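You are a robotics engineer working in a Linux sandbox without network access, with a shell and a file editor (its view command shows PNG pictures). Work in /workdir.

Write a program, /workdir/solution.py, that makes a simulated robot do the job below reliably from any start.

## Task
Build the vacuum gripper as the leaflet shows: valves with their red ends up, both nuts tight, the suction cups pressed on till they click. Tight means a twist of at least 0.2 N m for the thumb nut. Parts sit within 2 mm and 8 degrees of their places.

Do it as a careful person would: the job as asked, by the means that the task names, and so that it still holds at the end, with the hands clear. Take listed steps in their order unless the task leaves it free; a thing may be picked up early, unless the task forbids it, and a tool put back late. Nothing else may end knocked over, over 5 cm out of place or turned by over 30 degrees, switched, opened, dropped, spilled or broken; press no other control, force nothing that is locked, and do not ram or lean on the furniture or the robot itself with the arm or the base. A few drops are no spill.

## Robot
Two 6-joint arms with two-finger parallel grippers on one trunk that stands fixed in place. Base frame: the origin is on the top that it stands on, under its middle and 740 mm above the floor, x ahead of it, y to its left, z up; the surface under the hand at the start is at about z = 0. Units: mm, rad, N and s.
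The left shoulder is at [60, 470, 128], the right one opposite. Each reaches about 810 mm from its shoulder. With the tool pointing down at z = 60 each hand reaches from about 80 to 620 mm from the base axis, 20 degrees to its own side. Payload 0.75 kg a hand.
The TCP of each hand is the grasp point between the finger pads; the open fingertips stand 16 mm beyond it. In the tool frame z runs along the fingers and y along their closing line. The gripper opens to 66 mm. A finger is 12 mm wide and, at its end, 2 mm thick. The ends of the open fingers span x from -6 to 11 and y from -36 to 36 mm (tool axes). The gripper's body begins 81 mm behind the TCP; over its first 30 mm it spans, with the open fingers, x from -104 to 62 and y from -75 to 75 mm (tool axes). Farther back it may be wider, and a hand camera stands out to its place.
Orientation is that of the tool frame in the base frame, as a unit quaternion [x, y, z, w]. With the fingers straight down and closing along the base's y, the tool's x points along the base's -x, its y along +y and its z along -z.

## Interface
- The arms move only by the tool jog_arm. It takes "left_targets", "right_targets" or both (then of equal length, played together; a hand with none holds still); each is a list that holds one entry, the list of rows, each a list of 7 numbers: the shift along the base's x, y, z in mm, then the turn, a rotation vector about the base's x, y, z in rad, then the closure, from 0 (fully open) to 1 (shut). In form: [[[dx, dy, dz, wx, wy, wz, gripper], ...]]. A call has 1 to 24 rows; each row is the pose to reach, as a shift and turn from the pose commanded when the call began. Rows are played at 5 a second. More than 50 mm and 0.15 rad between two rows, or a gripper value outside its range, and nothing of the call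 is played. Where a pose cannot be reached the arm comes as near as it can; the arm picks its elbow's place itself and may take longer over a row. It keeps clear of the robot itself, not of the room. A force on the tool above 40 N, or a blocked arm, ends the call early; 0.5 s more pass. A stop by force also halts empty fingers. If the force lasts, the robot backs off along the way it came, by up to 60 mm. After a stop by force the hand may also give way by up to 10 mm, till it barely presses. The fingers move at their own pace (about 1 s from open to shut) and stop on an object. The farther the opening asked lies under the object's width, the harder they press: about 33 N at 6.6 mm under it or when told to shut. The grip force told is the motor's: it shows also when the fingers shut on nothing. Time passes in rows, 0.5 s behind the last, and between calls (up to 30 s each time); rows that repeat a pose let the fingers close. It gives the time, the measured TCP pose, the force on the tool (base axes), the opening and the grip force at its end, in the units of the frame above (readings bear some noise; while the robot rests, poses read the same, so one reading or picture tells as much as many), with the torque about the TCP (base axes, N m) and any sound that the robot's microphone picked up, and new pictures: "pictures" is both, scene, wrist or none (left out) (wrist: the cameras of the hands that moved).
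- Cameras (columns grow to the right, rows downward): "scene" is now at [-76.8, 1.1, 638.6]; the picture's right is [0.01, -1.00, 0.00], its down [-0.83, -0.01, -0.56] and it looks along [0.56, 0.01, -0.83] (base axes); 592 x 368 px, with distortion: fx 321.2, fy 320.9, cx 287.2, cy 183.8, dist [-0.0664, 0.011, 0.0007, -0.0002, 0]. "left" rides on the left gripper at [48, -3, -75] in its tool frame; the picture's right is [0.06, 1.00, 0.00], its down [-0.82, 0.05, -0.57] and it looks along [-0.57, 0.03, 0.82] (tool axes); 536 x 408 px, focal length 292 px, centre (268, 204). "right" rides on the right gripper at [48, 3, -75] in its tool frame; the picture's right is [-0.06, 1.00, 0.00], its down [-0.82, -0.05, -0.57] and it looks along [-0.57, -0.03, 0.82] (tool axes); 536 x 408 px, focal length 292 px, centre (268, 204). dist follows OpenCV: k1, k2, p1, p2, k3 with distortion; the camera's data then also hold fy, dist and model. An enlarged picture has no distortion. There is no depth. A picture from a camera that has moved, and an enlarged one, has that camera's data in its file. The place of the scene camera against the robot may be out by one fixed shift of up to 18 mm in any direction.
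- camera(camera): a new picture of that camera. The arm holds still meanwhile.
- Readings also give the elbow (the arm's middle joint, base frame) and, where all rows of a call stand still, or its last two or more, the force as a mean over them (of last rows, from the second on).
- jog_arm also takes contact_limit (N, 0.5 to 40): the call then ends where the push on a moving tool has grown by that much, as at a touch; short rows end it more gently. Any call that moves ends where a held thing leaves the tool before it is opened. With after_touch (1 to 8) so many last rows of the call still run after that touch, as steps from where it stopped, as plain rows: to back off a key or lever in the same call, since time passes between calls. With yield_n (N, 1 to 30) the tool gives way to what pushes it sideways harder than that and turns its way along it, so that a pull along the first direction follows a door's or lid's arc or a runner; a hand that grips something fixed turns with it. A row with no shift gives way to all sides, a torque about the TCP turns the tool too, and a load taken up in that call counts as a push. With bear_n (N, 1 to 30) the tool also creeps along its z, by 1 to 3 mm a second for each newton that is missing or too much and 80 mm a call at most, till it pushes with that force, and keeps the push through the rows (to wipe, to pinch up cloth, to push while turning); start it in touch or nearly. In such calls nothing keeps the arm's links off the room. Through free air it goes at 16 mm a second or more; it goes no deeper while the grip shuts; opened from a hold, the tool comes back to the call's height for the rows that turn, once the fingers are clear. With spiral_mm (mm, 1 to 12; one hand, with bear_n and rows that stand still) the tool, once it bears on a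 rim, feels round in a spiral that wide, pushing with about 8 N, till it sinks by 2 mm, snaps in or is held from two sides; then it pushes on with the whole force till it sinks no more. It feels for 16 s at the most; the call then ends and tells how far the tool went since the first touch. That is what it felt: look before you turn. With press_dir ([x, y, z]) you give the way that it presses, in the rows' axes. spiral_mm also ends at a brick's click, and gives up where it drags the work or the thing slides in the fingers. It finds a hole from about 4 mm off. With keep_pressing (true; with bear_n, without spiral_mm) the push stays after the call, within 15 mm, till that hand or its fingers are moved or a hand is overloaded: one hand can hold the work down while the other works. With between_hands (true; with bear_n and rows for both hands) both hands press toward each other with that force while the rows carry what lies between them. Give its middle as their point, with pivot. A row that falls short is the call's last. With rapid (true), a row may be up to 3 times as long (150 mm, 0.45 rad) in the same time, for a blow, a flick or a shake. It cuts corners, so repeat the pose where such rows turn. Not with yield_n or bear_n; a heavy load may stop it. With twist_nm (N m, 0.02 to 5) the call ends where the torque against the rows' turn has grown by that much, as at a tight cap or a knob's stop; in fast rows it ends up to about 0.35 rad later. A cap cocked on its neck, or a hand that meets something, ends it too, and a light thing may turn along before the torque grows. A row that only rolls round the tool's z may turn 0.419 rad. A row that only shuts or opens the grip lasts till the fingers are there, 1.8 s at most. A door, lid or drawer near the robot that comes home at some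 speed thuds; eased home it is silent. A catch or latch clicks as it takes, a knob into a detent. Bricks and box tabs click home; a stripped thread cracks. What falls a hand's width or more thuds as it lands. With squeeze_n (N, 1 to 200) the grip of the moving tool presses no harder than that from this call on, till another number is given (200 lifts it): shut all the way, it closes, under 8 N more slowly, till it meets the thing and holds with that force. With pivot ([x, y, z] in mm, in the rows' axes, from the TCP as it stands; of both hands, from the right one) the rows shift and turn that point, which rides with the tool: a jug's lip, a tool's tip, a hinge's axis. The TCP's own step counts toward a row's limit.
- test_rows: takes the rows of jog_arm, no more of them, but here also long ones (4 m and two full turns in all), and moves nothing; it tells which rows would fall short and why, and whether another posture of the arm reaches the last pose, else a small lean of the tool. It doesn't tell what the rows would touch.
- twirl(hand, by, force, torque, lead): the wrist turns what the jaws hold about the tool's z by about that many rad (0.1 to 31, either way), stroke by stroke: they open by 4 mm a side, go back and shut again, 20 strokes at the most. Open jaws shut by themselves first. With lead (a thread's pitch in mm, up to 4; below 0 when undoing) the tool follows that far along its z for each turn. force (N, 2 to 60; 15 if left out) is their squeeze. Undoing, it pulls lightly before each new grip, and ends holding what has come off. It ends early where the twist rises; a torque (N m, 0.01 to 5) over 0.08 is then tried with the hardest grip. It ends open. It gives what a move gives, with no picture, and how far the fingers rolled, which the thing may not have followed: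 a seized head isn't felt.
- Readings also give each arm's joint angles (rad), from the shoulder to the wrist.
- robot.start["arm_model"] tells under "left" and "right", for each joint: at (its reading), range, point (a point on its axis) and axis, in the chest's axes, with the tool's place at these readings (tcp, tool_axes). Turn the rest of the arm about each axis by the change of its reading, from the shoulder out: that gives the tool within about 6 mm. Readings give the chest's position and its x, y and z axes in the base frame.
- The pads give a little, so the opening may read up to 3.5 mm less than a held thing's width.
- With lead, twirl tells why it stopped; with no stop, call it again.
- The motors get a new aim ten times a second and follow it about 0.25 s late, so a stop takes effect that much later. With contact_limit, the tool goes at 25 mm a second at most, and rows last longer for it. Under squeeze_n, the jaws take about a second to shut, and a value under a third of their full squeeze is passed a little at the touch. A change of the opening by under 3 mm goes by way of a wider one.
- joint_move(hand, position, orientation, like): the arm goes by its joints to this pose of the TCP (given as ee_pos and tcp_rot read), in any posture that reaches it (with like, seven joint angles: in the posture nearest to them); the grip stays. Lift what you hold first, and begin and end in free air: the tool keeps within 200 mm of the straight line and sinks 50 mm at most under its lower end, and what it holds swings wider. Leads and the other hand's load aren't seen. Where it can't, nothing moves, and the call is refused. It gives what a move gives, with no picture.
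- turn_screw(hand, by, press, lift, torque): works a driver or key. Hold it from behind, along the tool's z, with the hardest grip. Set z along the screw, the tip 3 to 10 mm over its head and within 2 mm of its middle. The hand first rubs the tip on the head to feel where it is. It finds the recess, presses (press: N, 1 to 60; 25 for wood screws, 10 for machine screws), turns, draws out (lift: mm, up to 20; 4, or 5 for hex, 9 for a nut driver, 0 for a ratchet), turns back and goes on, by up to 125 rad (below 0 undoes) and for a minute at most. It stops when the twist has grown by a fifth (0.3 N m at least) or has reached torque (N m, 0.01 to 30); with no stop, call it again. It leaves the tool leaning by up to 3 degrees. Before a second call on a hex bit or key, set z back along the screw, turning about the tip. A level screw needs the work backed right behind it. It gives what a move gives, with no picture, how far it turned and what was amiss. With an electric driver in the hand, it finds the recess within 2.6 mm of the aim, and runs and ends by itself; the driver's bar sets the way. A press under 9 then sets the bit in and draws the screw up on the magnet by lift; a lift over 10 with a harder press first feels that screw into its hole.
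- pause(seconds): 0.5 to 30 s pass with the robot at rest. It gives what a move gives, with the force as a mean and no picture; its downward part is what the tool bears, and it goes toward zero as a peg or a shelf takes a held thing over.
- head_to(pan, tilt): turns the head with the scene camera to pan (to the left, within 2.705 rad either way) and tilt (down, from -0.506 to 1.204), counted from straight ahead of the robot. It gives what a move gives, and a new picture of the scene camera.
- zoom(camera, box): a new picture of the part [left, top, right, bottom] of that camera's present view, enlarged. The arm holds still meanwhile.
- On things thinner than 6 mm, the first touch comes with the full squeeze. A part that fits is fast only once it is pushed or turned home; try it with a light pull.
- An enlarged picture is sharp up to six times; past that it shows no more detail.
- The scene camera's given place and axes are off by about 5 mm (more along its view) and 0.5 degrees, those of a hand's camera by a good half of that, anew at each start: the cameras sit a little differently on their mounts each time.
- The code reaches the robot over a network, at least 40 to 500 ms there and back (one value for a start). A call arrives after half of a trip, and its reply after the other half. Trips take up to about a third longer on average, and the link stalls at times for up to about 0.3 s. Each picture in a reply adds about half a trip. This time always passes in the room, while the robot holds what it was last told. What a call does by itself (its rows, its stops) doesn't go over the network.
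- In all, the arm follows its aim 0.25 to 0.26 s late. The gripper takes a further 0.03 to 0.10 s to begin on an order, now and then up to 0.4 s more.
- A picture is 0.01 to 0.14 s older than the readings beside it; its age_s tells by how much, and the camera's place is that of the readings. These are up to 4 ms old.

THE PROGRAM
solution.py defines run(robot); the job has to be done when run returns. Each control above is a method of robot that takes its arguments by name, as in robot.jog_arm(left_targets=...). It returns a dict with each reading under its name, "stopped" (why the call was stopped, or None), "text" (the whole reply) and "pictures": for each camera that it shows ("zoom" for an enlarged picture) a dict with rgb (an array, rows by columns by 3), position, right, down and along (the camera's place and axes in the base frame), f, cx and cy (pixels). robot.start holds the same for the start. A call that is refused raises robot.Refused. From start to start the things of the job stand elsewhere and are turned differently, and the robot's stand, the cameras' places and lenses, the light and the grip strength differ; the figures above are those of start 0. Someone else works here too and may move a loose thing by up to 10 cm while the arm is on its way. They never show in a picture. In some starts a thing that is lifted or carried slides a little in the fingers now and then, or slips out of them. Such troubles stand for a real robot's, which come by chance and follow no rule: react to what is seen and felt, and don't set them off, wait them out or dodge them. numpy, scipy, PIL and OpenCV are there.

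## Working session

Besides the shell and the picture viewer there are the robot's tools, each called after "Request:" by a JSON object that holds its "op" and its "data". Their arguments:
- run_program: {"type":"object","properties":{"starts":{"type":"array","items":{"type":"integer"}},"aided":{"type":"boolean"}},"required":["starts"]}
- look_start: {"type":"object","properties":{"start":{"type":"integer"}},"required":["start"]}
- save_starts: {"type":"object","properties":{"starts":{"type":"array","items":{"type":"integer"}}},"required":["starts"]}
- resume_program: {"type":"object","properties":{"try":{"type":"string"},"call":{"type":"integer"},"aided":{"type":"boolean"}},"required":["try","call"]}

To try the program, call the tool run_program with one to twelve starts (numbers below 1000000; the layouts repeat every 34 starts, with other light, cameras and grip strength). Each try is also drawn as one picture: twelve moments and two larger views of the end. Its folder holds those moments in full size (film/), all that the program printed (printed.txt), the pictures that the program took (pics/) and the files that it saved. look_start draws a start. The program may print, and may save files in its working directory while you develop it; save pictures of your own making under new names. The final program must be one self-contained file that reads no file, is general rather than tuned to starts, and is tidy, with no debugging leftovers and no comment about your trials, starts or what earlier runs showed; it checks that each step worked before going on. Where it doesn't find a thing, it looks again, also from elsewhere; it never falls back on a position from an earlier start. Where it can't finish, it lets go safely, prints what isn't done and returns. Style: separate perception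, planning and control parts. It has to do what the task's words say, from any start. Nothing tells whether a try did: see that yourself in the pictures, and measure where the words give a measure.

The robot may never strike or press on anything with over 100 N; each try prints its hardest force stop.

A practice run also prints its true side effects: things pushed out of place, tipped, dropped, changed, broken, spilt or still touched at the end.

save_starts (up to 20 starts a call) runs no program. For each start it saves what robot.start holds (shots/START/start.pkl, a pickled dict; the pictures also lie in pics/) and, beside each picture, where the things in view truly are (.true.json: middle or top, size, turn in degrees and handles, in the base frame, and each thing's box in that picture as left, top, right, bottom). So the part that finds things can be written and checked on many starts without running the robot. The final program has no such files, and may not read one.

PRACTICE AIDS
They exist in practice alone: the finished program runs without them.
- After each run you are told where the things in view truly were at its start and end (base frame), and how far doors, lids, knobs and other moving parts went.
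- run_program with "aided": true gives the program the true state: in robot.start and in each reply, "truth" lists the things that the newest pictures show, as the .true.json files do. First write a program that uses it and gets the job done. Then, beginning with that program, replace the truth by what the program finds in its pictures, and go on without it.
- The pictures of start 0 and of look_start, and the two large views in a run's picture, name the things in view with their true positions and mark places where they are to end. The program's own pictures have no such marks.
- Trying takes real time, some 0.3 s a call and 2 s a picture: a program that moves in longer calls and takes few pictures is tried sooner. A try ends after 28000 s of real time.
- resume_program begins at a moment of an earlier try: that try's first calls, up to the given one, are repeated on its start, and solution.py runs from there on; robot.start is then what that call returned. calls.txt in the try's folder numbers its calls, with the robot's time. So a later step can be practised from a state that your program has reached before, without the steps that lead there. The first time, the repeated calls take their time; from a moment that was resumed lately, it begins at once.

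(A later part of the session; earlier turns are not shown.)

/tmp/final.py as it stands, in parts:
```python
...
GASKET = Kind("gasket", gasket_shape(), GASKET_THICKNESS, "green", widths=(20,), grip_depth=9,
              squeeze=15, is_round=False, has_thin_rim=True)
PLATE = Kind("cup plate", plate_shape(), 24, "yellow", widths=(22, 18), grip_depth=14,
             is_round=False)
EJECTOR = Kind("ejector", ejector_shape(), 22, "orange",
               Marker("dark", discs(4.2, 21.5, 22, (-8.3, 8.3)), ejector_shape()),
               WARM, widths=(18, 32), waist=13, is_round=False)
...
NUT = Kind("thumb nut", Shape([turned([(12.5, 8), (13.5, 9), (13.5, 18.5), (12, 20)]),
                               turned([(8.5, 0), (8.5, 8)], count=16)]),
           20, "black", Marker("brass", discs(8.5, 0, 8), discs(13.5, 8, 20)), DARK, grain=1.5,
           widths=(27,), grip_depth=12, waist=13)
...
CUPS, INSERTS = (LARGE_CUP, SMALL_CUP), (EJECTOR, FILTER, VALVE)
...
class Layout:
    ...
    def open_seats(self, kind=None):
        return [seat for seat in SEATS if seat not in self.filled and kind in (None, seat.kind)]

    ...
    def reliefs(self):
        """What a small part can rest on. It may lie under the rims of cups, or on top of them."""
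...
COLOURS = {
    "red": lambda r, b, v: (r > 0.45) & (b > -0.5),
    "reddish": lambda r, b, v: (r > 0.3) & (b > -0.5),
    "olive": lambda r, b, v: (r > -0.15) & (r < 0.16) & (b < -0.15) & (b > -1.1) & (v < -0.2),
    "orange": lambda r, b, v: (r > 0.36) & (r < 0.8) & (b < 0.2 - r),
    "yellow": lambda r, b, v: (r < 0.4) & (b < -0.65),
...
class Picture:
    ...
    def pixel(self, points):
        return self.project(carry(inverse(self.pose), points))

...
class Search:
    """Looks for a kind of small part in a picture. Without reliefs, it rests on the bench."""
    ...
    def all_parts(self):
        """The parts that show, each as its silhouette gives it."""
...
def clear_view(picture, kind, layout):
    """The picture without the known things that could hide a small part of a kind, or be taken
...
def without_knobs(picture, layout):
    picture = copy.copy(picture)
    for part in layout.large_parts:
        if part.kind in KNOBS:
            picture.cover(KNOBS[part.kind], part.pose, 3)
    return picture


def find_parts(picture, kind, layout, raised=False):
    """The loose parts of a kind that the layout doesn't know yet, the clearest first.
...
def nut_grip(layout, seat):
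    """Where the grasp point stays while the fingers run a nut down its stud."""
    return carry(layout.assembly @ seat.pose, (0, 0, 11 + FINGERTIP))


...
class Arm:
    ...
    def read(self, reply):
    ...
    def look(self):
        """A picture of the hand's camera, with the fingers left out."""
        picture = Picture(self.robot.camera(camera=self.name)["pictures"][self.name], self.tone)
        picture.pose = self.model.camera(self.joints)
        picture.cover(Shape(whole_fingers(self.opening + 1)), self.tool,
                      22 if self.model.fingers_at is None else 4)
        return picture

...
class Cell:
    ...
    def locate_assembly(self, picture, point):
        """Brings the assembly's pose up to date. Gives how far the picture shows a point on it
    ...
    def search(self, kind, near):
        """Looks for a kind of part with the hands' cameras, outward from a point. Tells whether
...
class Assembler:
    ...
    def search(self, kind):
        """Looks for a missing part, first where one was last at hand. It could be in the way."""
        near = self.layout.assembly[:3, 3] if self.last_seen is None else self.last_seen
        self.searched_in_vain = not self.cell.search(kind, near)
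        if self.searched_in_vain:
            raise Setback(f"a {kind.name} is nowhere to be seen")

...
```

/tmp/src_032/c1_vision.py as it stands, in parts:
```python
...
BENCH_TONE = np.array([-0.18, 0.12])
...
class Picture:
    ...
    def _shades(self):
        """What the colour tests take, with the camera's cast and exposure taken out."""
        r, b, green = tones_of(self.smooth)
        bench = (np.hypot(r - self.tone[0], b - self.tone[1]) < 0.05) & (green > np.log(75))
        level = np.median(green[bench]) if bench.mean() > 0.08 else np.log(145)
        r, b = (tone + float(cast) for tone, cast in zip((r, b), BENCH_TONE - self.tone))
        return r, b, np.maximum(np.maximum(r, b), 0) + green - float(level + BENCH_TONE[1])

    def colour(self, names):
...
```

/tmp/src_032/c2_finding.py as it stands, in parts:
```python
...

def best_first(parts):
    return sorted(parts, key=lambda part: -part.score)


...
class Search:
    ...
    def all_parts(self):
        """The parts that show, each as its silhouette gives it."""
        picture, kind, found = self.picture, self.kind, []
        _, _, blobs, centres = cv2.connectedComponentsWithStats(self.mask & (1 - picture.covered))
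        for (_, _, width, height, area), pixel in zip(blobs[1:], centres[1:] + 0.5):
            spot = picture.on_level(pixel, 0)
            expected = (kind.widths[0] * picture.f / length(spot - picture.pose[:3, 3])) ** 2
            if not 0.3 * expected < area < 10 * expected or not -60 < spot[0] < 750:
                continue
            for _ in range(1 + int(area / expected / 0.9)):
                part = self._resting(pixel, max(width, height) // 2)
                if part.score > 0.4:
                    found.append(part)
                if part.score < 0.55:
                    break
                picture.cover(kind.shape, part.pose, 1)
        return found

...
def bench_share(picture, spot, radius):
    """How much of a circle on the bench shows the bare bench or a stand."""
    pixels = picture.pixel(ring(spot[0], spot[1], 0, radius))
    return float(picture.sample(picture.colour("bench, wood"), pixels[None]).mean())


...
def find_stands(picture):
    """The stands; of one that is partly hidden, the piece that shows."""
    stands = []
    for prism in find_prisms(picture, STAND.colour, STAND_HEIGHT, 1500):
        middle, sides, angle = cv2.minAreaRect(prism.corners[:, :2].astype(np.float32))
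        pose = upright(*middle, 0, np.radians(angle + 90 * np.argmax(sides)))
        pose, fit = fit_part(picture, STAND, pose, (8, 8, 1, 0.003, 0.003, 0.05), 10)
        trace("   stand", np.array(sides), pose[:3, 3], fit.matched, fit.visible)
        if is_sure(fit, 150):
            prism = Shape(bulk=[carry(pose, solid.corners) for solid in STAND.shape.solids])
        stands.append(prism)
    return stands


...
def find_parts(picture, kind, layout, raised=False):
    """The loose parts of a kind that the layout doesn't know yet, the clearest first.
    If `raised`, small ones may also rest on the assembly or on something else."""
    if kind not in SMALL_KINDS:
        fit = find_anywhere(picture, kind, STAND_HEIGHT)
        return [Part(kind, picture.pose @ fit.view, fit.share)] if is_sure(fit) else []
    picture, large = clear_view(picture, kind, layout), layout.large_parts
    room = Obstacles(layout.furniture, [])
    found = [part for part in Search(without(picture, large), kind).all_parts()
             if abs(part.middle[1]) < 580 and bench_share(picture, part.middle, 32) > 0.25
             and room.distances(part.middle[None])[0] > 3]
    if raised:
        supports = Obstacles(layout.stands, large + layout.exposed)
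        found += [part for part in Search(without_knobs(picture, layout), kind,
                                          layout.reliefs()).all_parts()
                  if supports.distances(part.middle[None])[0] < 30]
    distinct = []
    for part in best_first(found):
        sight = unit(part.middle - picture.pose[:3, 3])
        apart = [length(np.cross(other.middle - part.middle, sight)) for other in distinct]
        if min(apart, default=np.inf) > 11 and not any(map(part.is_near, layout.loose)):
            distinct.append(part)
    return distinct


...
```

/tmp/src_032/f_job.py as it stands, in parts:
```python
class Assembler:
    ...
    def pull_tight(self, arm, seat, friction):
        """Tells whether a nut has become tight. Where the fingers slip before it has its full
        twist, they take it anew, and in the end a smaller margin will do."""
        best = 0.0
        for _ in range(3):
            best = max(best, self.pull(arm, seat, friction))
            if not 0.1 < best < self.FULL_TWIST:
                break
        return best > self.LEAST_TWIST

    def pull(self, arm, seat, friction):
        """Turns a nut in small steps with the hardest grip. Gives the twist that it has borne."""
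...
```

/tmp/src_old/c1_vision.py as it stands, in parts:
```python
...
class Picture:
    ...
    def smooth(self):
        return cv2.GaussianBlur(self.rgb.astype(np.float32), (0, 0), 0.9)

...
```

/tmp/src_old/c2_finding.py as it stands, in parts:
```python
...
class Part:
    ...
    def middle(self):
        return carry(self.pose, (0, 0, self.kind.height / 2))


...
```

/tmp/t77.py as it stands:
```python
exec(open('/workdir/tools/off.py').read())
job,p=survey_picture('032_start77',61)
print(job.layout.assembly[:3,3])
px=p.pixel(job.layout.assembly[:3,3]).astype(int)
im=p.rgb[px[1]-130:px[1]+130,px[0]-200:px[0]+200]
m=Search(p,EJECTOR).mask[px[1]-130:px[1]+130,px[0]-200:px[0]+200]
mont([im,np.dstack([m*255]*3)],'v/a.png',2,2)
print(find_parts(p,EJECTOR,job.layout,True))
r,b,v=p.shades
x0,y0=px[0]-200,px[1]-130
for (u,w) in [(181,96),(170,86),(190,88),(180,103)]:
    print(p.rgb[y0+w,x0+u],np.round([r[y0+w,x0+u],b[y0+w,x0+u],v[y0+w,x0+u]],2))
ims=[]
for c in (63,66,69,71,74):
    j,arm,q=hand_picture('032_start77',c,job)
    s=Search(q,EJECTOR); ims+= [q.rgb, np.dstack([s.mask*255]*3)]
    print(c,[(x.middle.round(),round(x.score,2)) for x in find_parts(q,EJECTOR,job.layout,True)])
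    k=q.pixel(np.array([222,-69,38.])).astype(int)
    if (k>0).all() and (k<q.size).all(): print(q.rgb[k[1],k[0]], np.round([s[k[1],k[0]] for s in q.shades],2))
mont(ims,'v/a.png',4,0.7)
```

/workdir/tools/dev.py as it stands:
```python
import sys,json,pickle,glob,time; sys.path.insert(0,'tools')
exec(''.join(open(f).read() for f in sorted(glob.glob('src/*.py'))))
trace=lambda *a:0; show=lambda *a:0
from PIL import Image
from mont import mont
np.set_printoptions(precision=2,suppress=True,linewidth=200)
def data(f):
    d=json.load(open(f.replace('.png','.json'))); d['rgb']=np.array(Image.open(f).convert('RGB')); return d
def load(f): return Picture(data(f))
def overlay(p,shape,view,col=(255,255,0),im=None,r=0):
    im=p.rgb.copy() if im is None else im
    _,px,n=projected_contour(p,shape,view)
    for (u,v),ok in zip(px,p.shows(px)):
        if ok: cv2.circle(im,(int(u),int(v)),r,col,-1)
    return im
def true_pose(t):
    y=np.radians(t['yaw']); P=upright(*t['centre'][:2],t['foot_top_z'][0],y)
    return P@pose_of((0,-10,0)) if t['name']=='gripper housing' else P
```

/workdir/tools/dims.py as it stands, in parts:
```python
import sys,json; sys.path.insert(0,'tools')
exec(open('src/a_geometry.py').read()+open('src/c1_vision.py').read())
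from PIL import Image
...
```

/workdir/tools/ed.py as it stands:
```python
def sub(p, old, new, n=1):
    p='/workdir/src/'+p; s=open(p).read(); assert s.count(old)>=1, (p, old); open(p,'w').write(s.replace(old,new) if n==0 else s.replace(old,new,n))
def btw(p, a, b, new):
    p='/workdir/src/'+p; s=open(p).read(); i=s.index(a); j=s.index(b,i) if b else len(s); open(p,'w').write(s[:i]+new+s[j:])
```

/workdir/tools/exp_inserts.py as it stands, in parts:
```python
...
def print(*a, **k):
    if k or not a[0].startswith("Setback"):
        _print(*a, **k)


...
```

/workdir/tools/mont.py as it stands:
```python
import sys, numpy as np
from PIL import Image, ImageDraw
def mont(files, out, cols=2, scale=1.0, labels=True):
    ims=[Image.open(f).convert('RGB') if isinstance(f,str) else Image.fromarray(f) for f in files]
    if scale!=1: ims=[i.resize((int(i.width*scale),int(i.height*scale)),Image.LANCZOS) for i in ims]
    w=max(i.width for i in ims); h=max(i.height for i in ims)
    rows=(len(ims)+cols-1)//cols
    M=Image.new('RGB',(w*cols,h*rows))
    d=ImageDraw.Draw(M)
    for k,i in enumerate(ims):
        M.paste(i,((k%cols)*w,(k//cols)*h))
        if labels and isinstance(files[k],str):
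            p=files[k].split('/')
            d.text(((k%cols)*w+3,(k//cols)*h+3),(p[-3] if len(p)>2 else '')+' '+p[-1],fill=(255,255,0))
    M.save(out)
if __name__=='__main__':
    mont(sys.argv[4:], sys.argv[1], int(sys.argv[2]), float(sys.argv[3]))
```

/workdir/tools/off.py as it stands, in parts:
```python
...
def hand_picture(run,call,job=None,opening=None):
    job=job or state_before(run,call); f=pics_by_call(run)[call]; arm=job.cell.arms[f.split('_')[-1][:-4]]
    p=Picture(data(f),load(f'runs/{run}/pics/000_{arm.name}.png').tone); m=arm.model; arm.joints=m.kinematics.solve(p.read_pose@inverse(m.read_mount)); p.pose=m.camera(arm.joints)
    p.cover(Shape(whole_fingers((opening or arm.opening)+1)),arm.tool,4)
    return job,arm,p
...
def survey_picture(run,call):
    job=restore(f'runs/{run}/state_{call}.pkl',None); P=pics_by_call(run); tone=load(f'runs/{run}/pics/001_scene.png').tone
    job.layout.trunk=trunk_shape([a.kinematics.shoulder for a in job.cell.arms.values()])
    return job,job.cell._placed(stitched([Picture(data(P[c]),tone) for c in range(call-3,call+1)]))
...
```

```bash
cd /workdir; sed -n 1,299p src/e_control.py
```

```text
# ======================================================================================
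# Control
# ======================================================================================

class Arm:
    """Moves one arm to true poses, making up for the friction and the sag of its joints."""
    MOST_ROWS = 24

    def __init__(self, robot, name):
        self.robot, self.name = robot, name
        start = robot.start
        self.kinematics = Kinematics(start["arm_model"][name], np.array(start[f"{name}_ee_pos"]))
        self.clicked = False
        self.read(start)
        self.command = self.kinematics.forward(self.joints)
        picture = Picture(start["pictures"][name])
        self.tone = picture.tone
        self.model = ArmModel(self.kinematics, inverse(self.command) @ picture.read_pose)
        self.slack = np.zeros(6)    # -1 to 1: how far each joint's friction is wound up
        self.closure = 0.0
        self.load = None
        self.parked = False

    def read(self, reply):
        joints = self.kinematics.from_reading(reply[f"{self.name}_joint angles"])
        jacobian = self.kinematics.jacobian(joints)[:3]
        miss = reply[f"{self.name}_ee_pos"] - self.kinematics.forward(joints)[:3, 3]
        self.joints = joints + jacobian.T @ np.linalg.solve(jacobian @ jacobian.T + 1e5 * np.eye(3),
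                                                            miss)
        self.opening = reply[f"{self.name}_gripper_width"]
        self.force = np.array(reply[f"{self.name}_ft_force"])
        self.twist = -self.kinematics.forward(joints)[:3, 2] @ reply[f"{self.name}_moment"]
        self.clicked |= any(line.startswith("heard") and ("snap" in line or "click" in line)
                            for line in reply.get("text", "").splitlines())
        self.reply = reply  # dev

    @property
    def tool(self):
        return self.model.tool(self.joints)

    def _sag_and_play(self, joints):
        load = self.kinematics.weight_torques(joints)
        return (-0.0022 * load * (0, 1, 1, 0, 0, 0),
                np.array([0.002, 0.004 + 0.0014 * abs(load[1]), 0.008, 0.0023, 0.003, 0.0023]))

    def _aim(self, joints, slack):
        """The pose to command so that the joints come to rest at the given readings."""
        sag, play = self._sag_and_play(joints)
        return joints + sag + play * slack

    def jog(self, rows, **options):
        """Plays rows of shifts and turns from the commanded pose. Tells why it was stopped."""
        targets = [[*map(float, row), self.closure] for row in rows]
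        reply = self.robot.jog_arm(**{f"{self.name}_targets": [targets]}, **options)
        self.read(reply)
        self.command = pose_of(self.command[:3, 3] + rows[-1][:3],
                               pose_of(turn=rows[-1][3:])[:3, :3] @ self.command[:3, :3])
        if reply["stopped"]:
            self.command, self.slack = self.kinematics.forward(self.joints), np.zeros(6)
        return reply["stopped"]

    def follow(self, path):
        """Goes along a list of joint readings."""
        aim = self._aim(self.joints, self.slack)
        self.command, self.parked = self.kinematics.forward(aim), False
        aims, joints, slack = [], self.joints, self.slack
        for point in path:
            slack = np.clip(slack + (point - joints) / 0.001, -1, 1)
            goal = self._aim(point, slack)
            step = difference(self.kinematics.forward(goal), self.kinematics.forward(aim))
            count = int(max(length(step[:3]) / 46, length(step[3:]) / 0.125)) + 1
            aims += list(np.linspace(aim, goal, count + 1)[1:])
            aim, joints = goal, point
        for batch in np.array_split(aims, -(-len(aims) // self.MOST_ROWS)):
            stopped = self.jog([difference(self.kinematics.forward(aim), self.command)
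                                for aim in batch])
            if stopped:
                raise Setback(f"the {self.name} arm was stopped: {stopped}")
        sag, play = self._sag_and_play(self.joints)
        self.slack = np.clip(0.5 * slack + 0.5 * (aim - sag - self.joints) / play, -1, 1)

    def move(self, goal, step=15.0):
        """Goes straight to a pose of the tool, by `step` mm a row."""
        self.follow(straight_path(self.model, self.tool, goal, step))

    def rise(self, height, step=15.0):
        self.move(shifted(self.tool, height * UP), step)

    def height_over(self, goal):
        return self.tool[2, 3] - goal[2, 3]

    def settle(self, goal, sideways=0.7, upward=1.5, step=8.0):
        """Corrects the tool's pose until it is near enough to the goal, or presses on something."""
        for _ in range(5):
            miss = difference(self.tool, goal)
            if (self.force[2] > 12 or length(self.force) > 22) and self.force @ miss[:3] > 0:
                trace("   settle pressed", self.force, miss[:3])
                break
            if length(miss[:2]) < sideways and abs(miss[2]) < upward and length(miss[3:]) < 0.008:
                break
            self.move(goal, step)

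    def lower(self, goal, lowest, force, step=3.0):
        """Goes down over a pose in short moves, until it is `lowest` above it, something clicks,
        the fingers move or something holds it up against the force. Gives the height left."""
        self.clicked, stalls, opening = False, 0, self.opening
        height = self.height_over(goal)
        while (height > lowest and not self.clicked and abs(self.opening - opening) < 1.5
               and stalls < (1 if self.force[2] > force else 5)):
            aim = max(height - step, lowest - 1.5)
            self.move(shifted(goal, aim * UP), step)
            stalls = stalls + 1 if self.height_over(goal) > (height + aim) / 2 else 0
            height = self.height_over(goal)
            trace("     lower", difference(self.tool, goal)[:3], self.reply[self.name + "_ft_force"], self.opening, stalls)
        return height

    def descend(self, goal, sidestep, sideways):
        """Feels its way down to a pose, if need be from beside it. Tells whether it got there."""
        beside = shifted(goal, 3 * UP if sidestep is None else sidestep)
        above = shifted(beside, (HOVER - 8 + goal[2, 3] - beside[2, 3]) * UP)
        self.move(shifted(above, 8 * UP))
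        self.settle(above, 1.5, 4.0)
        if self.lower(beside, 1.5, 8.0, 8.0) > 4:
            return False
        self.settle(goal, sideways, 1.2, 4.0)
        return length(difference(self.tool, goal)[:3]) < 5

    def is_held_down(self):
        """Pulls up lightly. Tells whether what is in the hand is fast; if not, the hand rises."""
        start = self.tool
        for _ in range(10):
            before = self.tool
            self.rise(4.5, 4.5)
            trace("     pulled", self.height_over(before), self.force[2])
            if self.force[2] < -6 and self.height_over(before) < 2.7:
                return True
            if self.height_over(start) > 8:
                return False
        return True

    def roll(self, angle, place, **options):
        """Rolls the hand fast about its own axis while it makes for a place. That shakes the
        joints free of their friction. Tells why it was stopped."""
        shift = self._resting_command() + place - self.tool[:3, 3] - self.command[:3, 3]
        count = min(int(max(abs(angle) / 0.4, length(shift) / 1.8)) + 1, self.MOST_ROWS)
        row = np.r_[shift, angle * self.command[:3, 2]]
        stopped = self.jog([row * k / count for k in range(1, count + 1)], **options)
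        self.slack = np.zeros(6)
        if self.closure < 1 and not stopped:
            self.command[:3, 3] = self._resting_command()
        return stopped

    def _resting_command(self):
        return self.kinematics.forward(self._aim(self.joints, 0))[:3, 3]

    def set_opening(self, opening):
        """The fingers go to this opening with the next move."""
        self.closure = float(np.clip(1 - opening / FULL_OPENING, 0, 1))

    def open_to(self, opening):
        self.set_opening(opening)
        self.jog([np.zeros(6)])

    def grip(self, force, width):
        """Shuts the fingers. Tells whether they have met something of the given width."""
        self.closure = 1.0
        self.jog([np.zeros(6)], squeeze_n=float(force))
        return -4.5 < self.opening - width < 2.0

    def look(self):
        """A picture of the hand's camera, with the fingers left out."""
        picture = Picture(self.robot.camera(camera=self.name)["pictures"][self.name], self.tone)
        picture.pose = self.model.camera(self.joints)
        picture.cover(Shape(whole_fingers(self.opening + 1)), self.tool,
                      22 if self.model.fingers_at is None else 4)
        return picture

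    def hide_in(self, picture):
        """Leaves the arm out of a picture of another camera."""
        picture.cover(Shape(bulk=(*whole_fingers(self.opening), *HAND_BODY)), self.tool, 8)
        _, _, points = self.kinematics.links(self.joints)
        cube = block(0, 0, 80, 80, -40, 40)
        picture.cover(Shape(bulk=[np.r_[cube + points[k], cube + points[k + 1]] for k in (1, 2)]),
                      np.eye(4))


class Cell:
    """Takes the arms about the bench, and keeps the layout up to date with the cameras."""
    PARKING = 245.0, 0.2, 280.0     # of each hand: distance from its shoulder, bearing, height
    HEAD_POSES = (0.0, 1.0), (0.25, 0.95), (-0.25, 0.95)
    CALIBRATION_VIEWS = ((0, 0.45, 130), (-1.5, 0.1, 110), (0, 0, 90), (1.5, 0, 90),
                         (0.7, -0.3, 110))      # yaw, tilt and distance from the housing

    def __init__(self, robot):
        self.robot = robot
        self.arms = {name: Arm(robot, name) for name in ("left", "right")}
        self.models = {name: arm.model for name, arm in self.arms.items()}
        self.layout = Layout(trunk_shape([arm.kinematics.shoulder for arm in self.arms.values()]))
        self.head_poses = list(self.HEAD_POSES)
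        self.scene = None
        self.scene_correction = None
        self.mistaken = []      # sightings that a close look has not borne out

    # ---- moving about

    def travel(self, arm, goal):
        """Takes a hand to a pose, over everything in between, with the other one out of the way."""
        for other in self.arms.values():
            if other is not arm:
                self.park(other)
        change = difference(goal, arm.tool)
        if length(change[:2]) < 12 and length(change[3:]) < 0.15:
            arm.move(goal)
        else:
            self._cross(arm, goal)

    def park(self, arm):
        if not arm.parked:
            distance, bearing, height = self.PARKING
            x, y, _ = arm.kinematics.shoulder
            bearing *= -np.sign(y)
            self._cross(arm, tool_down((x + distance * np.cos(bearing),
                                        y + distance * np.sin(bearing), height), bearing))
            arm.parked = True

    def _cross(self, arm, goal):
        points, step = hand_points(max(arm.opening, FULL_OPENING * (1 - arm.closure))), 40.0
        if arm.load:
            kind = arm.load.part.kind
            corners = kind.shape.corners[ConvexHull(kind.shape.corners).vertices]
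            points = np.r_[points, carry(arm.load.held, surface_points(corners, 12.0))]
            step = 40.0 if kind in SMALL_KINDS else 25.0
        arm.follow(plan_route(arm.model, arm.joints, goal, points, self.layout.obstacles(), step))

    def view_of(self, point, distance):
        """A hand camera's picture of a point; None if no hand gets there."""
        name, pose = plan_view(self.models, self.layout, point, distance)
        if name is None:
            return None
        self.arms[name].set_opening(FULL_OPENING)
        self.travel(self.arms[name], pose)
        return self.arms[name].look()

    # ---- the scene camera

    def _zoom(self, box):
        box = np.clip(box, 0, np.tile(self.scene.size, 2))
        reply = self.robot.zoom(camera="scene", box=box.tolist())
        return Picture(reply["pictures"]["zoom"], self.scene.tone)

    def _placed(self, picture):
        if self.scene_correction is not None:
            picture.pose = self.scene_correction @ picture.read_pose
        for arm in self.arms.values():
            arm.hide_in(picture)
        return picture

    def overview(self):
        """An enlarged picture of the whole bench, with the arms out of the way."""
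        for arm in self.arms.values():
            self.park(arm)
        size = np.tile(self.scene.size, 2)
        return self._placed(stitched([self._zoom(size * (x, y, x + 0.44, y + 0.44))
                                      for x in (0.07, 0.47) for y in (0.13, 0.52)]))

    def close_up(self):
        """An enlarged picture of the assembly."""
        pixels = self.scene.pixel(carry(self.layout.assembly, block(0, 0, 270, 150, 0, 70)))
        return self._placed(self._zoom(np.r_[pixels.min(axis=0), pixels.max(axis=0)]))

    # ---- getting started

    def calibrate(self):
        """Shows the housing to all cameras, to learn where the hands and the cameras truly are.
        Gives an overview."""
        layout = self.layout
        pan, tilt = self.head_poses[0]
        self.head_poses.append(self.head_poses.pop(0))
        self.scene = Picture(self.robot.head_to(pan=pan, tilt=tilt)["pictures"]["scene"])
        picture = self.overview()
        first = find_anywhere(picture, HOUSING, 0.0)
        if not is_sure(first):
            raise Setback("the housing isn't in view")
        layout.assembly = levelled(picture.pose @ first.view)
        layout.furniture = find_furniture(picture)
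        self._calibrate_arms()
        picture = self.overview()
        pose = upright(*(picture.pose @ first.view)[:3, 3], yaw_of(layout.assembly))
        _, fit = fit_part(picture, HOUSING, pose, (12, 12, 12, 0.009, 0.009, 0.009), 8)
        trace("scene", difference(fit.view, first.view) * [1, 1, 1, 57, 57, 57], fit.matched, fit.visible)
        if not is_sure(fit) or length(difference(fit.view, first.view)[:2]) > 4:
            raise Setback("the housing has been moved")
        self.scene_correction = layout.assembly @ inverse(fit.view) @ inverse(picture.read_pose)
        for view in (picture, self.scene):
            view.pose = self.scene_correction @ view.read_pose
        return picture
```

```bash
cd /workdir; sed -n 326,343p runs/032_start72/log.txt | cut -c1-150; cat > tools/tight.py <<'E'
import glob,re,sys,numpy as np
for f in sorted(sum((glob.glob(g+'/log.txt') for g in sys.argv[1:]),[])):
    out=[];cur=[];pos=[];op=[]
    txt=re.sub(r'\n(?!\s*\d+\.\d #)',' ',open(f).read())
    for l in txt.split('\n'):
        m=re.search(r'pull \[(.*?)\] (\S+) (\S+) (\S+) ',l)
        if m: pos.append([float(x) for x in m[1].split()]); op.append(float(m[4]))
        m=re.search(r'tighten \[(.*?)\] (\S+)',l)
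        if m:
            t=np.array([float(x) for x in m[1].split()]); b=np.minimum(t[1:],t[:-1]).max() if len(t)>1 else 0
            d=np.linalg.norm(np.subtract(pos[-1],pos[0])[:2]) if pos else 0
            cur.append('%d:%d/%d%s'%(len(t)-1,100*b,100*t.max(),'(d%.0f o%.0f)'%(d,op[-1]) if op and (d>3 or op[-1]<24.5) else '')); pos=[];op=[]
        m=re.search(r"seated (\w+) \('thumb nut', \[(.*?)\]",l)
        if m: out.append(' '.join(cur)+('' if m[1]=='True' else ' NOTSEATED')); cur=[]
    if out: print(f.split('/')[1][2:],' | '.join(out))
E
python tools/tight.py 'runs/029*' 'runs/030*' 'runs/031*' 'runs/032*'
```

```text
 673.0 #525    forth [ 0.77  1.32 -1.54] lean 1.1 turned 28.7 twist 0.02 [1.3, -2.3, 4.8] 26.1
 677.0 #527    back [-1.2   0.88  0.35] lean 0.8
 681.1 #529    forth [ 2.15  0.68 -0.59] lean 1.1 turned 33.5 twist 0.09 [0.4, -1.0, 7.3] 26.1
 685.0 #531    back [-0.29 -0.87  0.24] lean 1.1
 687.8 #533    [jog_arm] stopped in row 3 (left hand): the torque grew by the amount asked; the commanded pose is now the measured one stopped in row 
 687.8 #533    forth [-4.08 -3.45  0.21] lean 1.3 turned 33.9 twist -0.02 [0.9, -3.7, -0.1] 25.1
 692.0 #538       pull [0.33 0.49 1.64] -1.953 0.2 25.4 [-2.4, 2.8, -1.7]
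 692.8 #539       pull [0.25 0.5  1.56] -1.890 0.23 25.7 [-0.4, -1.9, -0.1]
 693.6 #540       pull [-0.04  0.38  1.62] -1.827 0.31 25.7 [-1.3, -1.1, -0.2]
 694.3 #541       pull [-0.27  0.25  1.62] -1.761 0.33 25.7 [-0.9, -0.7, -0.3]
 695.1 #542       pull [-1.13  0.21  1.63] -1.681 0.23 25.7 [-0.3, -3.5, 0.1]
 695.9 #543       pull [-1.64 -0.16  1.73] -1.616 0.26 25.7 [-1.6, -2.4, 0.3]
 696.6 #544       pull [-2.77 -0.47  1.64] -1.529 0.12 25.4 [-1.1, -0.7, 0.2]
 697.4 #545       pull [-3.65 -0.91  1.78] -1.464 0.16 25.1 [-0.7, -1.2, 0.2]
 698.1 #546       pull [-4.31 -1.27  1.66] -1.400 0.21 24.8 [-2.2, -0.6, -1.0]
 698.9 #547       pull [-4.88 -1.4   1.56] -1.332 0.26 24.8 [-2.1, 0.2, -0.1]
 699.6 #548       pull [-6.04 -1.8   1.53] -1.243 0.09 23.8 [-2.7, 0.6, -0.2]
 700.4 #549       pull [-6.66 -1.7   1.89] -1.178 0.13 22.8 [-2.6, 0.0, -0.4]
9_start11 6:31/33 | 6:36/41
9_start12 8:32/39(d3 o26) | 15:45/53(d6 o24)
9_start13 10:34/38 | 7:31/35
9_start17 4:32/33 | 6:31/37
9_start2 7:32/34 | 3:34/40
9_start4 9:35/43 | 10:34/38
9_start5 3:34/42 | 3:34/38
9_start6 6:32/34(d3 o26) | 7:31/35
9_start7 6:31/40 | 8:34/38
1_start47 4:34/42 | 7:35/41
1_start48 6:31/35 | 7:43/48
1_start49 9:33/40 | 8:33/38
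1_start50 10:43/46 | 6:32/33
1_start52 5:36/49 | 7:34/39
1_start53 5:30/34 | 11:39/42
1_start68 7:35/47 | 4:33/39
1_start69 7:34/39 | 9:32/46(d3 o26)
1_start70 3:31/35 | 5:36/43
1_start71 6:32/39 | 7:34/43
2_start72 12:28/31(d7 o23) 10:23/27(d5 o22) 9:13/15(d4 o0) NOTSEATED | 16:28/36 22:26/35(d7 o26) 16:23/25(d16 o0) NOTSEATED | 16:26/36(d6 o26) 14:20/28 16:28/34(d4 o26) | 18:30/32 12:26/28(d8 o23) 12:27/34
2_start73 5:31/39 | 7:39/42
2_start74 7:31/38 | 12:32/33
2_start75 6:37/37 | 8:34/42
2_start76 7:31/37 | 4:35/38
2_start78 4:33/37 | 7:33/34
2_start79 6:32/36 | 19:19/22(d3 o26) 24:26/27 9:31/32
2_start80 13:32/36(d4 o26) | 7:36/40
2_start83 10:39/49(d5 o26) | 5:34/38
2_start85 3:33/38 | 3:33/38
2_start86 4:36/39 | 7:31/36
```

```bash
cd /workdir; grep -E "tighten|forth|pull |nut set" runs/032_start79/log.txt | tail -62 | cut -c1-125 | awk 'NR<6 || NR%2==0 || /tighten/'; grep -A1 tighten runs/032_start79/log.txt | tail -8 | cut -c1-220
```

```text
1019.6 #678    nut set [ 0.22 -0.46  6.9 ] [-0.3, -2.8, 12.0] -2.4 2.4
1034.2 #686    forth [-1.83 -0.63 -2.94] lean 0.5 turned 4.8 twist 0.05 [0.4, 1.0, 2.0] 26.1
1043.6 #690    forth [-1.91  0.78 -1.17] lean 0.8 turned 9.6 twist 0.01 [0.6, 4.4, -0.3] 26.1
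1052.0 #694    forth [-1.87  0.23 -0.44] lean 0.6 turned 14.3 twist 0.02 [0.2, 2.5, 0.0] 26.3
1061.9 #698    forth [-1.92  0.19 -0.36] lean 0.8 turned 19.1 twist 0.01 [0.3, 1.1, 3.1] 26.4
1070.4 #702    forth [-1.41 -0.76 -0.85] lean 0.5 turned 23.9 twist 0.02 [-1.1, -1.0, 2.1] 26.7
1089.1 #712       pull [1.61 1.55 0.71] 0.848 0.14 26.0 [-0.2, -3.9, 0.2]
1090.8 #714       pull [1.9  1.13 0.72] 0.991 0.14 26.0 [-0.9, -3.9, -0.1]
1092.5 #716       pull [2.26 0.54 0.75] 1.119 0.17 26.0 [-1.2, -5.1, 3.2]
1094.2 #718       pull [2.46 0.26 0.61] 1.260 0.17 26.0 [0.8, -5.4, 3.5]
1095.9 #720       pull [ 2.64 -0.16  0.62] 1.400 0.19 25.9 [-0.3, -4.9, 4.1]
1097.6 #722       pull [ 2.65 -0.51  0.57] 1.543 0.23 25.9 [-2.0, -7.6, 1.4]
1099.3 #724       pull [ 2.34 -1.04  0.45] 1.686 0.21 25.9 [-1.2, -7.9, 2.7]
1101.0 #726       pull [ 2.24 -1.42  0.17] 1.827 0.19 25.9 [-0.8, -7.1, 0.7]
1102.7 #728       pull [ 2.29 -1.54  0.15] 1.965 0.23 25.9 [-0.5, -7.0, 4.7]
1104.4 #730       pull [ 2.08 -1.84  0.17] 2.107 0.24 25.9 [-1.4, -7.2, 5.0]
1104.4 #730    tighten [0.   0.12 0.15 0.12 0.13 0.15 0.17 0.15 0.14 0.17 0.19 0.21 0.16 0.19 0.18 0.17 0.18 0.21 0.17 0.22] 
1114.5 #738       pull [ 0.04  0.89 -0.02] 0.846 0.18 26.5 [0.7, -0.3, 6.5]
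1116.2 #740       pull [ 0.07  0.81 -0.04] 0.981 0.17 26.5 [0.1, 0.3, 5.7]
1117.9 #742       pull [ 0.16  0.76 -0.12] 1.122 0.2 26.5 [0.9, -0.8, 6.3]
1119.6 #744       pull [ 0.34  0.46 -0.09] 1.260 0.19 26.5 [-0.6, -3.1, 5.0]
1121.4 #746       pull [ 0.24  0.37 -0.12] 1.398 0.26 26.5 [-0.1, -3.1, 4.1]
1123.2 #748       pull [ 0.23  0.13 -0.14] 1.539 0.2 26.5 [0.9, -3.4, 5.2]
1124.9 #750       pull [ 0.28  0.02 -0.16] 1.679 0.24 26.5 [0.2, -1.4, 4.2]
1126.6 #752       pull [ 0.51 -0.28 -0.3 ] 1.819 0.25 26.5 [0.4, -3.5, 3.8]
1128.3 #754       pull [ 0.46 -0.56 -0.47] 1.976 0.08 26.3 [0.6, -4.0, 1.4]
1130.2 #756       pull [ 0.25 -0.52 -0.4 ] 2.098 0.25 26.0 [0.3, -2.1, 6.2]
1131.9 #758       pull [ 0.22 -0.6  -0.49] 2.234 0.28 25.9 [-0.4, -2.8, 6.0]
1133.7 #760       pull [ 0.01 -0.86 -0.45] 2.374 0.27 25.9 [-0.5, -2.1, 6.4]
1134.6 #761    tighten [0.   0.16 0.16 0.15 0.17 0.18 0.21 0.17 0.18 0.24 0.17 0.18 0.24 0.22 0.2  0.23 0.18 0.06 0.23 0.23 0
1145.3 #769       pull [2.25 2.   1.25] 0.895 0.26 25.5 [1.5, -1.6, -0.3]
1147.1 #771       pull [2.74 1.82 1.23] 1.033 0.31 25.5 [1.4, -0.7, 1.6]
1148.8 #773       pull [2.73 1.46 1.37] 1.173 0.32 25.5 [-0.4, -4.5, 0.9]
1150.5 #775       pull [2.95 0.85 1.18] 1.316 0.33 25.5 [0.0, -6.2, 0.2]
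1151.3 #776    tighten [0.   0.17 0.24 0.26 0.29 0.31 0.3  0.29 0.31 0.32] 0.02
1104.4 #730    tighten [0.   0.12 0.15 0.12 0.13 0.15 0.17 0.15 0.14 0.17 0.19 0.21 0.16 0.19 0.18 0.17 0.18 0.21 0.17 0.22] 0.02
1114.5 #738       pull [ 0.04  0.89 -0.02] 0.846 0.18 26.5 [0.7, -0.3, 6.5]
--
1134.6 #761    tighten [0.   0.16 0.16 0.15 0.17 0.18 0.21 0.17 0.18 0.24 0.17 0.18 0.24 0.22 0.2  0.23 0.18 0.06 0.23 0.23 0.25 0.26 0.27 0.25 0.25] 0.02
1144.4 #768       pull [1.52 1.82 1.21] 0.841 0.19 25.6 [0.8, -1.5, -0.6]
--
1151.3 #776    tighten [0.   0.17 0.24 0.26 0.29 0.31 0.3  0.29 0.31 0.32] 0.02
1154.4 #780    in seat [-1.28  0.7   0.34  0.   -0.1   0.02] 103 103
```

```bash
cd /workdir; grep -E "survey|FETCH thumb|nut isn't|refined" runs/032_start80/log.txt | awk '/thu/||/refined/' | tail -34 | cut -c1-170
```

```text
 580.2 #410    refined 235 243
 613.7 #445 survey lar97 lar97 lar97 lar96 sma87 sma86 thu84 thu83 3 4
 613.7 #445 FETCH thumb nut left tilt 0 27 7.0 upright [173. 113.  10.] seat [105.   0.]
 621.1 #447    refined [-1.1   1.03  0.15] lean 0 103 103 [1.   0.95 0.  ] 0.98
 640.9 #465 FETCH thumb nut right tilt 0 27 7.0 upright [ 90. 100.  10.] seat [105.   0.]
 651.0 #468    refined [ 2.62 -0.36 -0.18] lean 0 103 103 [1.   0.94 0.  ] 0.98
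 769.2 #544 FETCH thumb nut left tilt 0 27 7.0 upright [328. 717.  10.] seat [-105.    0.]
 778.0 #547    refined [1.14 0.03 0.07] lean 0 8 103 [0.08 0.   0.  ] 0.05
 778.0 #547 SETBACK the thumb nut isn't where it was seen []
 782.3 #552 survey lar97 lar97 lar96 lar96 sma87 sma86 thu82 3 4
 782.3 #552 FETCH thumb nut left tilt 0 27 7.0 upright [328. 687.  10.] seat [-105.    0.]
 788.2 #554    refined [1.6  0.61 0.04] lean 0 11 103 [ 0.11 -0.01  0.  ] 0.06
 788.2 #554 SETBACK the thumb nut isn't where it was seen []
 793.4 #559 survey lar97 lar97 lar97 lar96 sma87 sma86 thu81 3 4
 793.4 #559 FETCH thumb nut left tilt 0 27 7.0 upright [328. 634.  10.] seat [-105.    0.]
 799.2 #561    refined [0.26 2.08 0.07] lean 0 9 103 [ 0.09 -0.09  0.  ] 0.02
 799.2 #561 SETBACK the thumb nut isn't where it was seen []
 802.7 #566 survey lar97 lar97 lar97 lar96 sma87 sma86 thu82 3 4
 802.7 #566 FETCH thumb nut left tilt 0 27 7.0 upright [328. 663.  10.] seat [-105.    0.]
 808.5 #568    refined [-0.26  0.17 -0.02] lean 0 12 103 [ 0.12 -0.07  0.  ] 0.04
 808.5 #568 SETBACK the thumb nut isn't where it was seen []
 812.7 #573 survey lar97 lar97 lar96 lar96 sma87 sma86 thu82 3 4
 812.7 #573 FETCH thumb nut left tilt 0 27 7.0 upright [328. 611.  10.] seat [-105.    0.]
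 818.2 #575    refined [0.1  0.46 0.01] lean 0 6 103 [0.06 0.01 0.  ] 0.04
 818.2 #575 SETBACK the thumb nut isn't where it was seen []
 821.5 #580 survey lar98 lar97 lar96 lar96 sma87 sma86 thu65 3 4
 821.5 #580 FETCH thumb nut right tilt 0 27 7.0 upright [ 495. -222.   10.] seat [-105.    0.]
 827.9 #582    refined [-7.5   0.93  0.77] lean 0 103 103 [1.   0.96 0.  ] 0.99
 948.9 #650    refined [-0.05 -0.91  1.03] lean 0 169 169 [1. 1. 0.] 1.0
 974.0 #671    refined [-2.18 -1.87  1.56] lean 0 147 150 [0.98 1.   0.  ] 0.99
1000.7 #693    refined [-6.27  2.6   2.33] lean 0 142 146 [0.97 1.   0.  ] 0.98
1031.2 #718    refined [-3.41  0.31  2.08] lean 0 142 146 [0.97 1.   0.  ] 0.98
1061.7 #744    refined [-2.92 -0.5   2.4 ] lean 0 101 109 [0.93 1.   0.  ] 0.95
1089.7 #768    refined [-5.05 -0.18  3.23] lean 0 101 107 [0.94 1.   0.  ] 0.97
```

```bash
cd /workdir; ls runs/032_start80/o_*survey* | tail -7; python tools/mont.py v/a.png 1 1.0 runs/032_start80/o_0552_survey.jpg; tail -30 runs/032_start79/printed.txt | cut -c1-200
```

```text
runs/032_start80/o_0265_survey.jpg
runs/032_start80/o_0445_survey.jpg
runs/032_start80/o_0552_survey.jpg
runs/032_start80/o_0559_survey.jpg
runs/032_start80/o_0566_survey.jpg
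runs/032_start80/o_0573_survey.jpg
runs/032_start80/o_0580_survey.jpg
The gripper is built.
```

View /workdir/v/a.png

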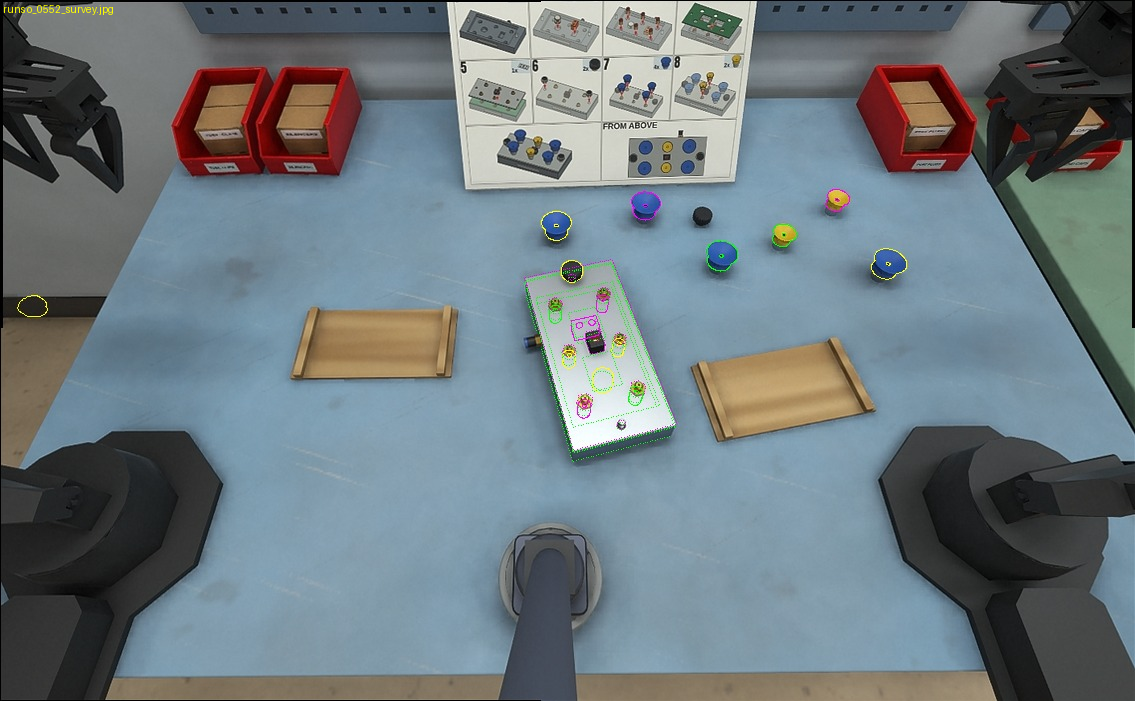

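```bash
cd /workdir; cat > /tmp/e1.py <<'E'
exec(open('/workdir/tools/ed.py').read())
sub('c1_vision.py','''        r, b = (tone + float(cast) for tone, cast in zip((r, b), BENCH_TONE - self.tone))
''','''        r, b = (tone + float(cast) for tone, cast in zip((r, b), BENCH_TONE - self.tone))
        r[(self.smooth[..., 0] > 243) & (b < -0.25)] += 0.17    # red alone is overexposed
''')
sub('c2_finding.py','''            if not 0.3 * expected < area < 10 * expected or not -60 < spot[0] < 750:
''','''            if not 0.3 * expected < area < 10 * expected or not is_on_bench(spot):
''')
sub('c2_finding.py','''             if abs(part.middle[1]) < 580 and bench_share(picture, part.middle, 32) > 0.25
''','''             if bench_share(picture, part.middle, 32) > 0.25
''')
sub('c2_finding.py','''        middle, sides, angle = cv2.minAreaRect(prism.corners[:, :2].astype(np.float32))
''','''        middle, sides, angle = cv2.minAreaRect(prism.corners[:, :2].astype(np.float32))
        if not is_on_bench(middle):
            continue
''')
sub('c2_finding.py','''def best_first(parts):
''','''def is_on_bench(point):
    return -60 < point[0] < 750 and abs(point[1]) < 590


def best_first(parts):
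''')
btw('f_job.py','''        best = 0.0
        for _ in range(3):
            best = max(best, self.pull(''','''        return best > self.LEAST_TWIST''','''        best = self.pull(arm, seat, friction)
        for _ in range(3):
            if 0.1 < best < self.FULL_TWIST:
                self.cell.locate_assembly(arm.look(), nut_grip(self.layout, seat))
                best = max(best, self.pull(arm, seat, friction))
''')
E
cat tools/ed.py; python /tmp/e1.py; grep -n "def pull_tight" -A14 src/f_job.py; python /tmp/t77.py; cat > /tmp/c3.py <<'E'
import pickle,numpy as np
S=pickle.load(open('/tmp/col.pkl','rb'))
n=sorted((round(float(np.median(a[:,2])),2),r[4:]) for r,a in S['thumb nut'] if r[-1]=='s'); print(n[-12:], np.median([x[0] for x in n]))
E
python /tmp/c3.py
```

```text
def sub(p, old, new, n=1):
    p='/workdir/src/'+p; s=open(p).read(); assert s.count(old)>=1, (p, old); open(p,'w').write(s.replace(old,new) if n==0 else s.replace(old,new,n))
def btw(p, a, b, new):
    p='/workdir/src/'+p; s=open(p).read(); i=s.index(a); j=s.index(b,i) if b else len(s); open(p,'w').write(s[:i]+new+s[j:])
338:    def pull_tight(self, arm, seat, friction):
339-        """Tells whether a nut has become tight. Where the fingers slip before it has its full
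340-        twist, they take it anew, and in the end a smaller margin will do."""
341-        best = self.pull(arm, seat, friction)
342-        for _ in range(3):
343-            if 0.1 < best < self.FULL_TWIST:
344-                self.cell.locate_assembly(arm.look(), nut_grip(self.layout, seat))
345-                best = max(best, self.pull(arm, seat, friction))
346-        return best > self.LEAST_TWIST
347-
348-    def pull(self, arm, seat, friction):
349-        """Turns a nut in small steps with the hardest grip. Gives the twist that it has borne."""
350-        stroke = self.stroke_at(arm, seat)
351-        start = max(stroke.first, min(arm.joints[5], stroke.last - 1.6))
352-        arm.settle(stroke.at(start) @ pose_of((-PAD_MIDDLE / 2, 0, 0)), 1.0)
[193.41 -93.92   0.  ]
[Part(kind=Kind(name='ejector', shape=<__main__.Shape object at 0x7fae95ce3230>, height=22, colour='orange', marker=Marker(colour='dark', shape=<__main__.Shape object at 0x7fae95c8f770>, body=<__main__.Shape object at 0x7fae95cc69c0>), tint=(0.5, 0, -0.5), grain=0.4, widths=(18, 32), grip_depth=10.0, squeeze=200.0, lying=1.5707963267948966, waist=13, collar=None, is_round=False, is_reversible=False, has_thin_rim=False), pose=array([[ -0.97,  -0.26,   0.  , 222.8 ],
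       [  0.26,  -0.97,   0.  , -70.26],
       [  0.  ,   0.  ,   1.  ,  16.  ],
       [  0.  ,   0.  ,   0.  ,   1.  ]]), score=0.6674517793525224, seen_closely=False)]
[255 178 108] [ 0.48 -0.45  0.27]
[255 187 119] [ 0.45 -0.39  0.23]
[255 184 116] [ 0.43 -0.37  0.22]
[111  55  26] [ 0.61 -0.66 -0.71]
63 []
[254 179 119] [ 0.48 -0.38  0.27]
66 [(array([222., -68.,  27.]), 0.85)]
[253 184 108] [ 0.47 -0.5   0.27]
69 []
[255 195 123] [ 0.4  -0.42  0.21]
71 []
[57 64 71] [-0.14  0.11 -1.12]
74 [(array([224., -74.,  27.]), 0.46)]
[255 175  93] [ 0.52 -0.55  0.33]
[(-0.94, 'start75s'), (-0.94, 'start7s'), (-0.93, 'start43s'), (-0.92, 'start39s'), (-0.91, 'start68s'), (-0.88, 'start80s'), (-0.86, 'start69s'), (-0.86, 'start73s'), (-0.85, 'start35s'), (-0.85, 'start41s'), (-0.85, 'start5s'), (-0.83, 'start77s')] -1.11
```

```bash
cd /workdir; cat > tools/nutthr.py <<'E'
exec(open('/workdir/tools/off.py').read())
import re,collections
trace=lambda *a:None
R=collections.defaultdict(list)
for d in sorted(glob.glob('runs/03[0-2]*')+glob.glob('runs/029*')):
    run=os.path.basename(d)
    calls=[int(re.search(r'#(\d+)',l)[1]) for l in open(d+'/log.txt') if ' survey ' in l and ' thu' in l]
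    for call in {calls[0],calls[-1]}:
        try: job,p=survey_picture(run,call)
        except Exception as e: continue
        L=job.layout; n=len(L.open_seats(NUT))
        L.stands=[s for s in L.stands if is_on_bench(s.corners.mean(0))]
        L.loose=[q for q in L.loose if q.kind in (GASKET,PLATE,*CUPS,EJECTOR)]
        for thr in (-0.8,-0.7,-0.6,-0.5):
            COLOURS['black']=lambda r,b,v:(v<thr)&(r-b>-0.26)&(r-b<0.3)&(abs(r)<0.3)
            for raised in (0,1):
                s=[q.score for q in find_parts(p,NUT,L,raised)]+[0]*3
                R[thr,raised].append((s[n-1],s[n],run[4:],call))
for k,v in R.items():
    a=np.array([x[:2] for x in v]); print(k,len(a),'true low',np.sort(a[:,0])[:6].round(2),'med %.2f'%np.median(a[:,0]),'false high',np.sort(a[:,1])[-6:].round(2), min(v)[2:], max(v,key=lambda x:x[1])[2:])
E
time python tools/nutthr.py
```

```text
(-0.8, 0) 96 true low [0.   0.   0.   0.56 0.59 0.65] med 0.86 false high [0.42 0.44 0.45 0.45 0.45 0.52] ('start17', 375) ('start79', 34)
(-0.8, 1) 96 true low [0.   0.56 0.59 0.65 0.65 0.71] med 0.86 false high [0.42 0.44 0.45 0.45 0.45 0.52] ('start17', 375) ('start79', 34)
(-0.7, 0) 96 true low [0.   0.   0.   0.57 0.59 0.65] med 0.87 false high [0.5  0.52 0.56 0.58 0.6  0.61] ('start17', 375) ('start49', 34)
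(-0.7, 1) 96 true low [0.   0.57 0.59 0.65 0.67 0.71] med 0.87 false high [0.5  0.52 0.56 0.58 0.6  0.61] ('start17', 375) ('start49', 34)
(-0.6, 0) 96 true low [0.   0.   0.   0.58 0.6  0.65] med 0.87 false high [0.57 0.58 0.58 0.64 0.73 0.77] ('start17', 375) ('start49', 423)
(-0.6, 1) 96 true low [0.   0.58 0.6  0.65 0.67 0.71] med 0.87 false high [0.57 0.58 0.58 0.64 0.73 0.77] ('start17', 375) ('start49', 423)
(-0.5, 0) 96 true low [0.   0.   0.   0.59 0.62 0.65] med 0.88 false high [0.74 0.75 0.76 0.76 0.77 0.8 ] ('start17', 375) ('start83', 499)
(-0.5, 1) 96 true low [0.   0.59 0.62 0.65 0.67 0.71] med 0.88 false high [0.74 0.75 0.76 0.76 0.77 0.8 ] ('start17', 375) ('start83', 499)
real	2m43.472s
user	2m42.509s
sys	0m0.584s
```

```bash
cd /workdir; cat > /tmp/t77b.py <<'E'
exec(open('/workdir/tools/off.py').read())
job,p=survey_picture('032_start77',61)
ims=[]
for c in (63,74,0):
    q=hand_picture('032_start77',c,job)[2] if c else p
    L=job.layout
    s=Search(without_knobs(clear_view(q,EJECTOR,L),L),EJECTOR,L.reliefs())
    k=q.pixel(np.array([222,-69,27.])).astype(int)
    w=np.s_[k[1]-50:k[1]+50,k[0]-50:k[0]+50]
    ims+=[q.rgb[w],np.dstack([s.mask*255,s.marker*255,s.picture.covered*255])[w]]
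    print(c,[(x.middle.round(),round(x.score,2),x.rest) for x in s.all_parts()])
mont(ims,'v/a.png',6,2.5)
E
python /tmp/t77b.py
```

```text
63 []
74 [(array([224., -74.,  27.]), 0.46, 'upright')]
0 [(array([223., -70.,  27.]), 0.67, 'upright')]
```

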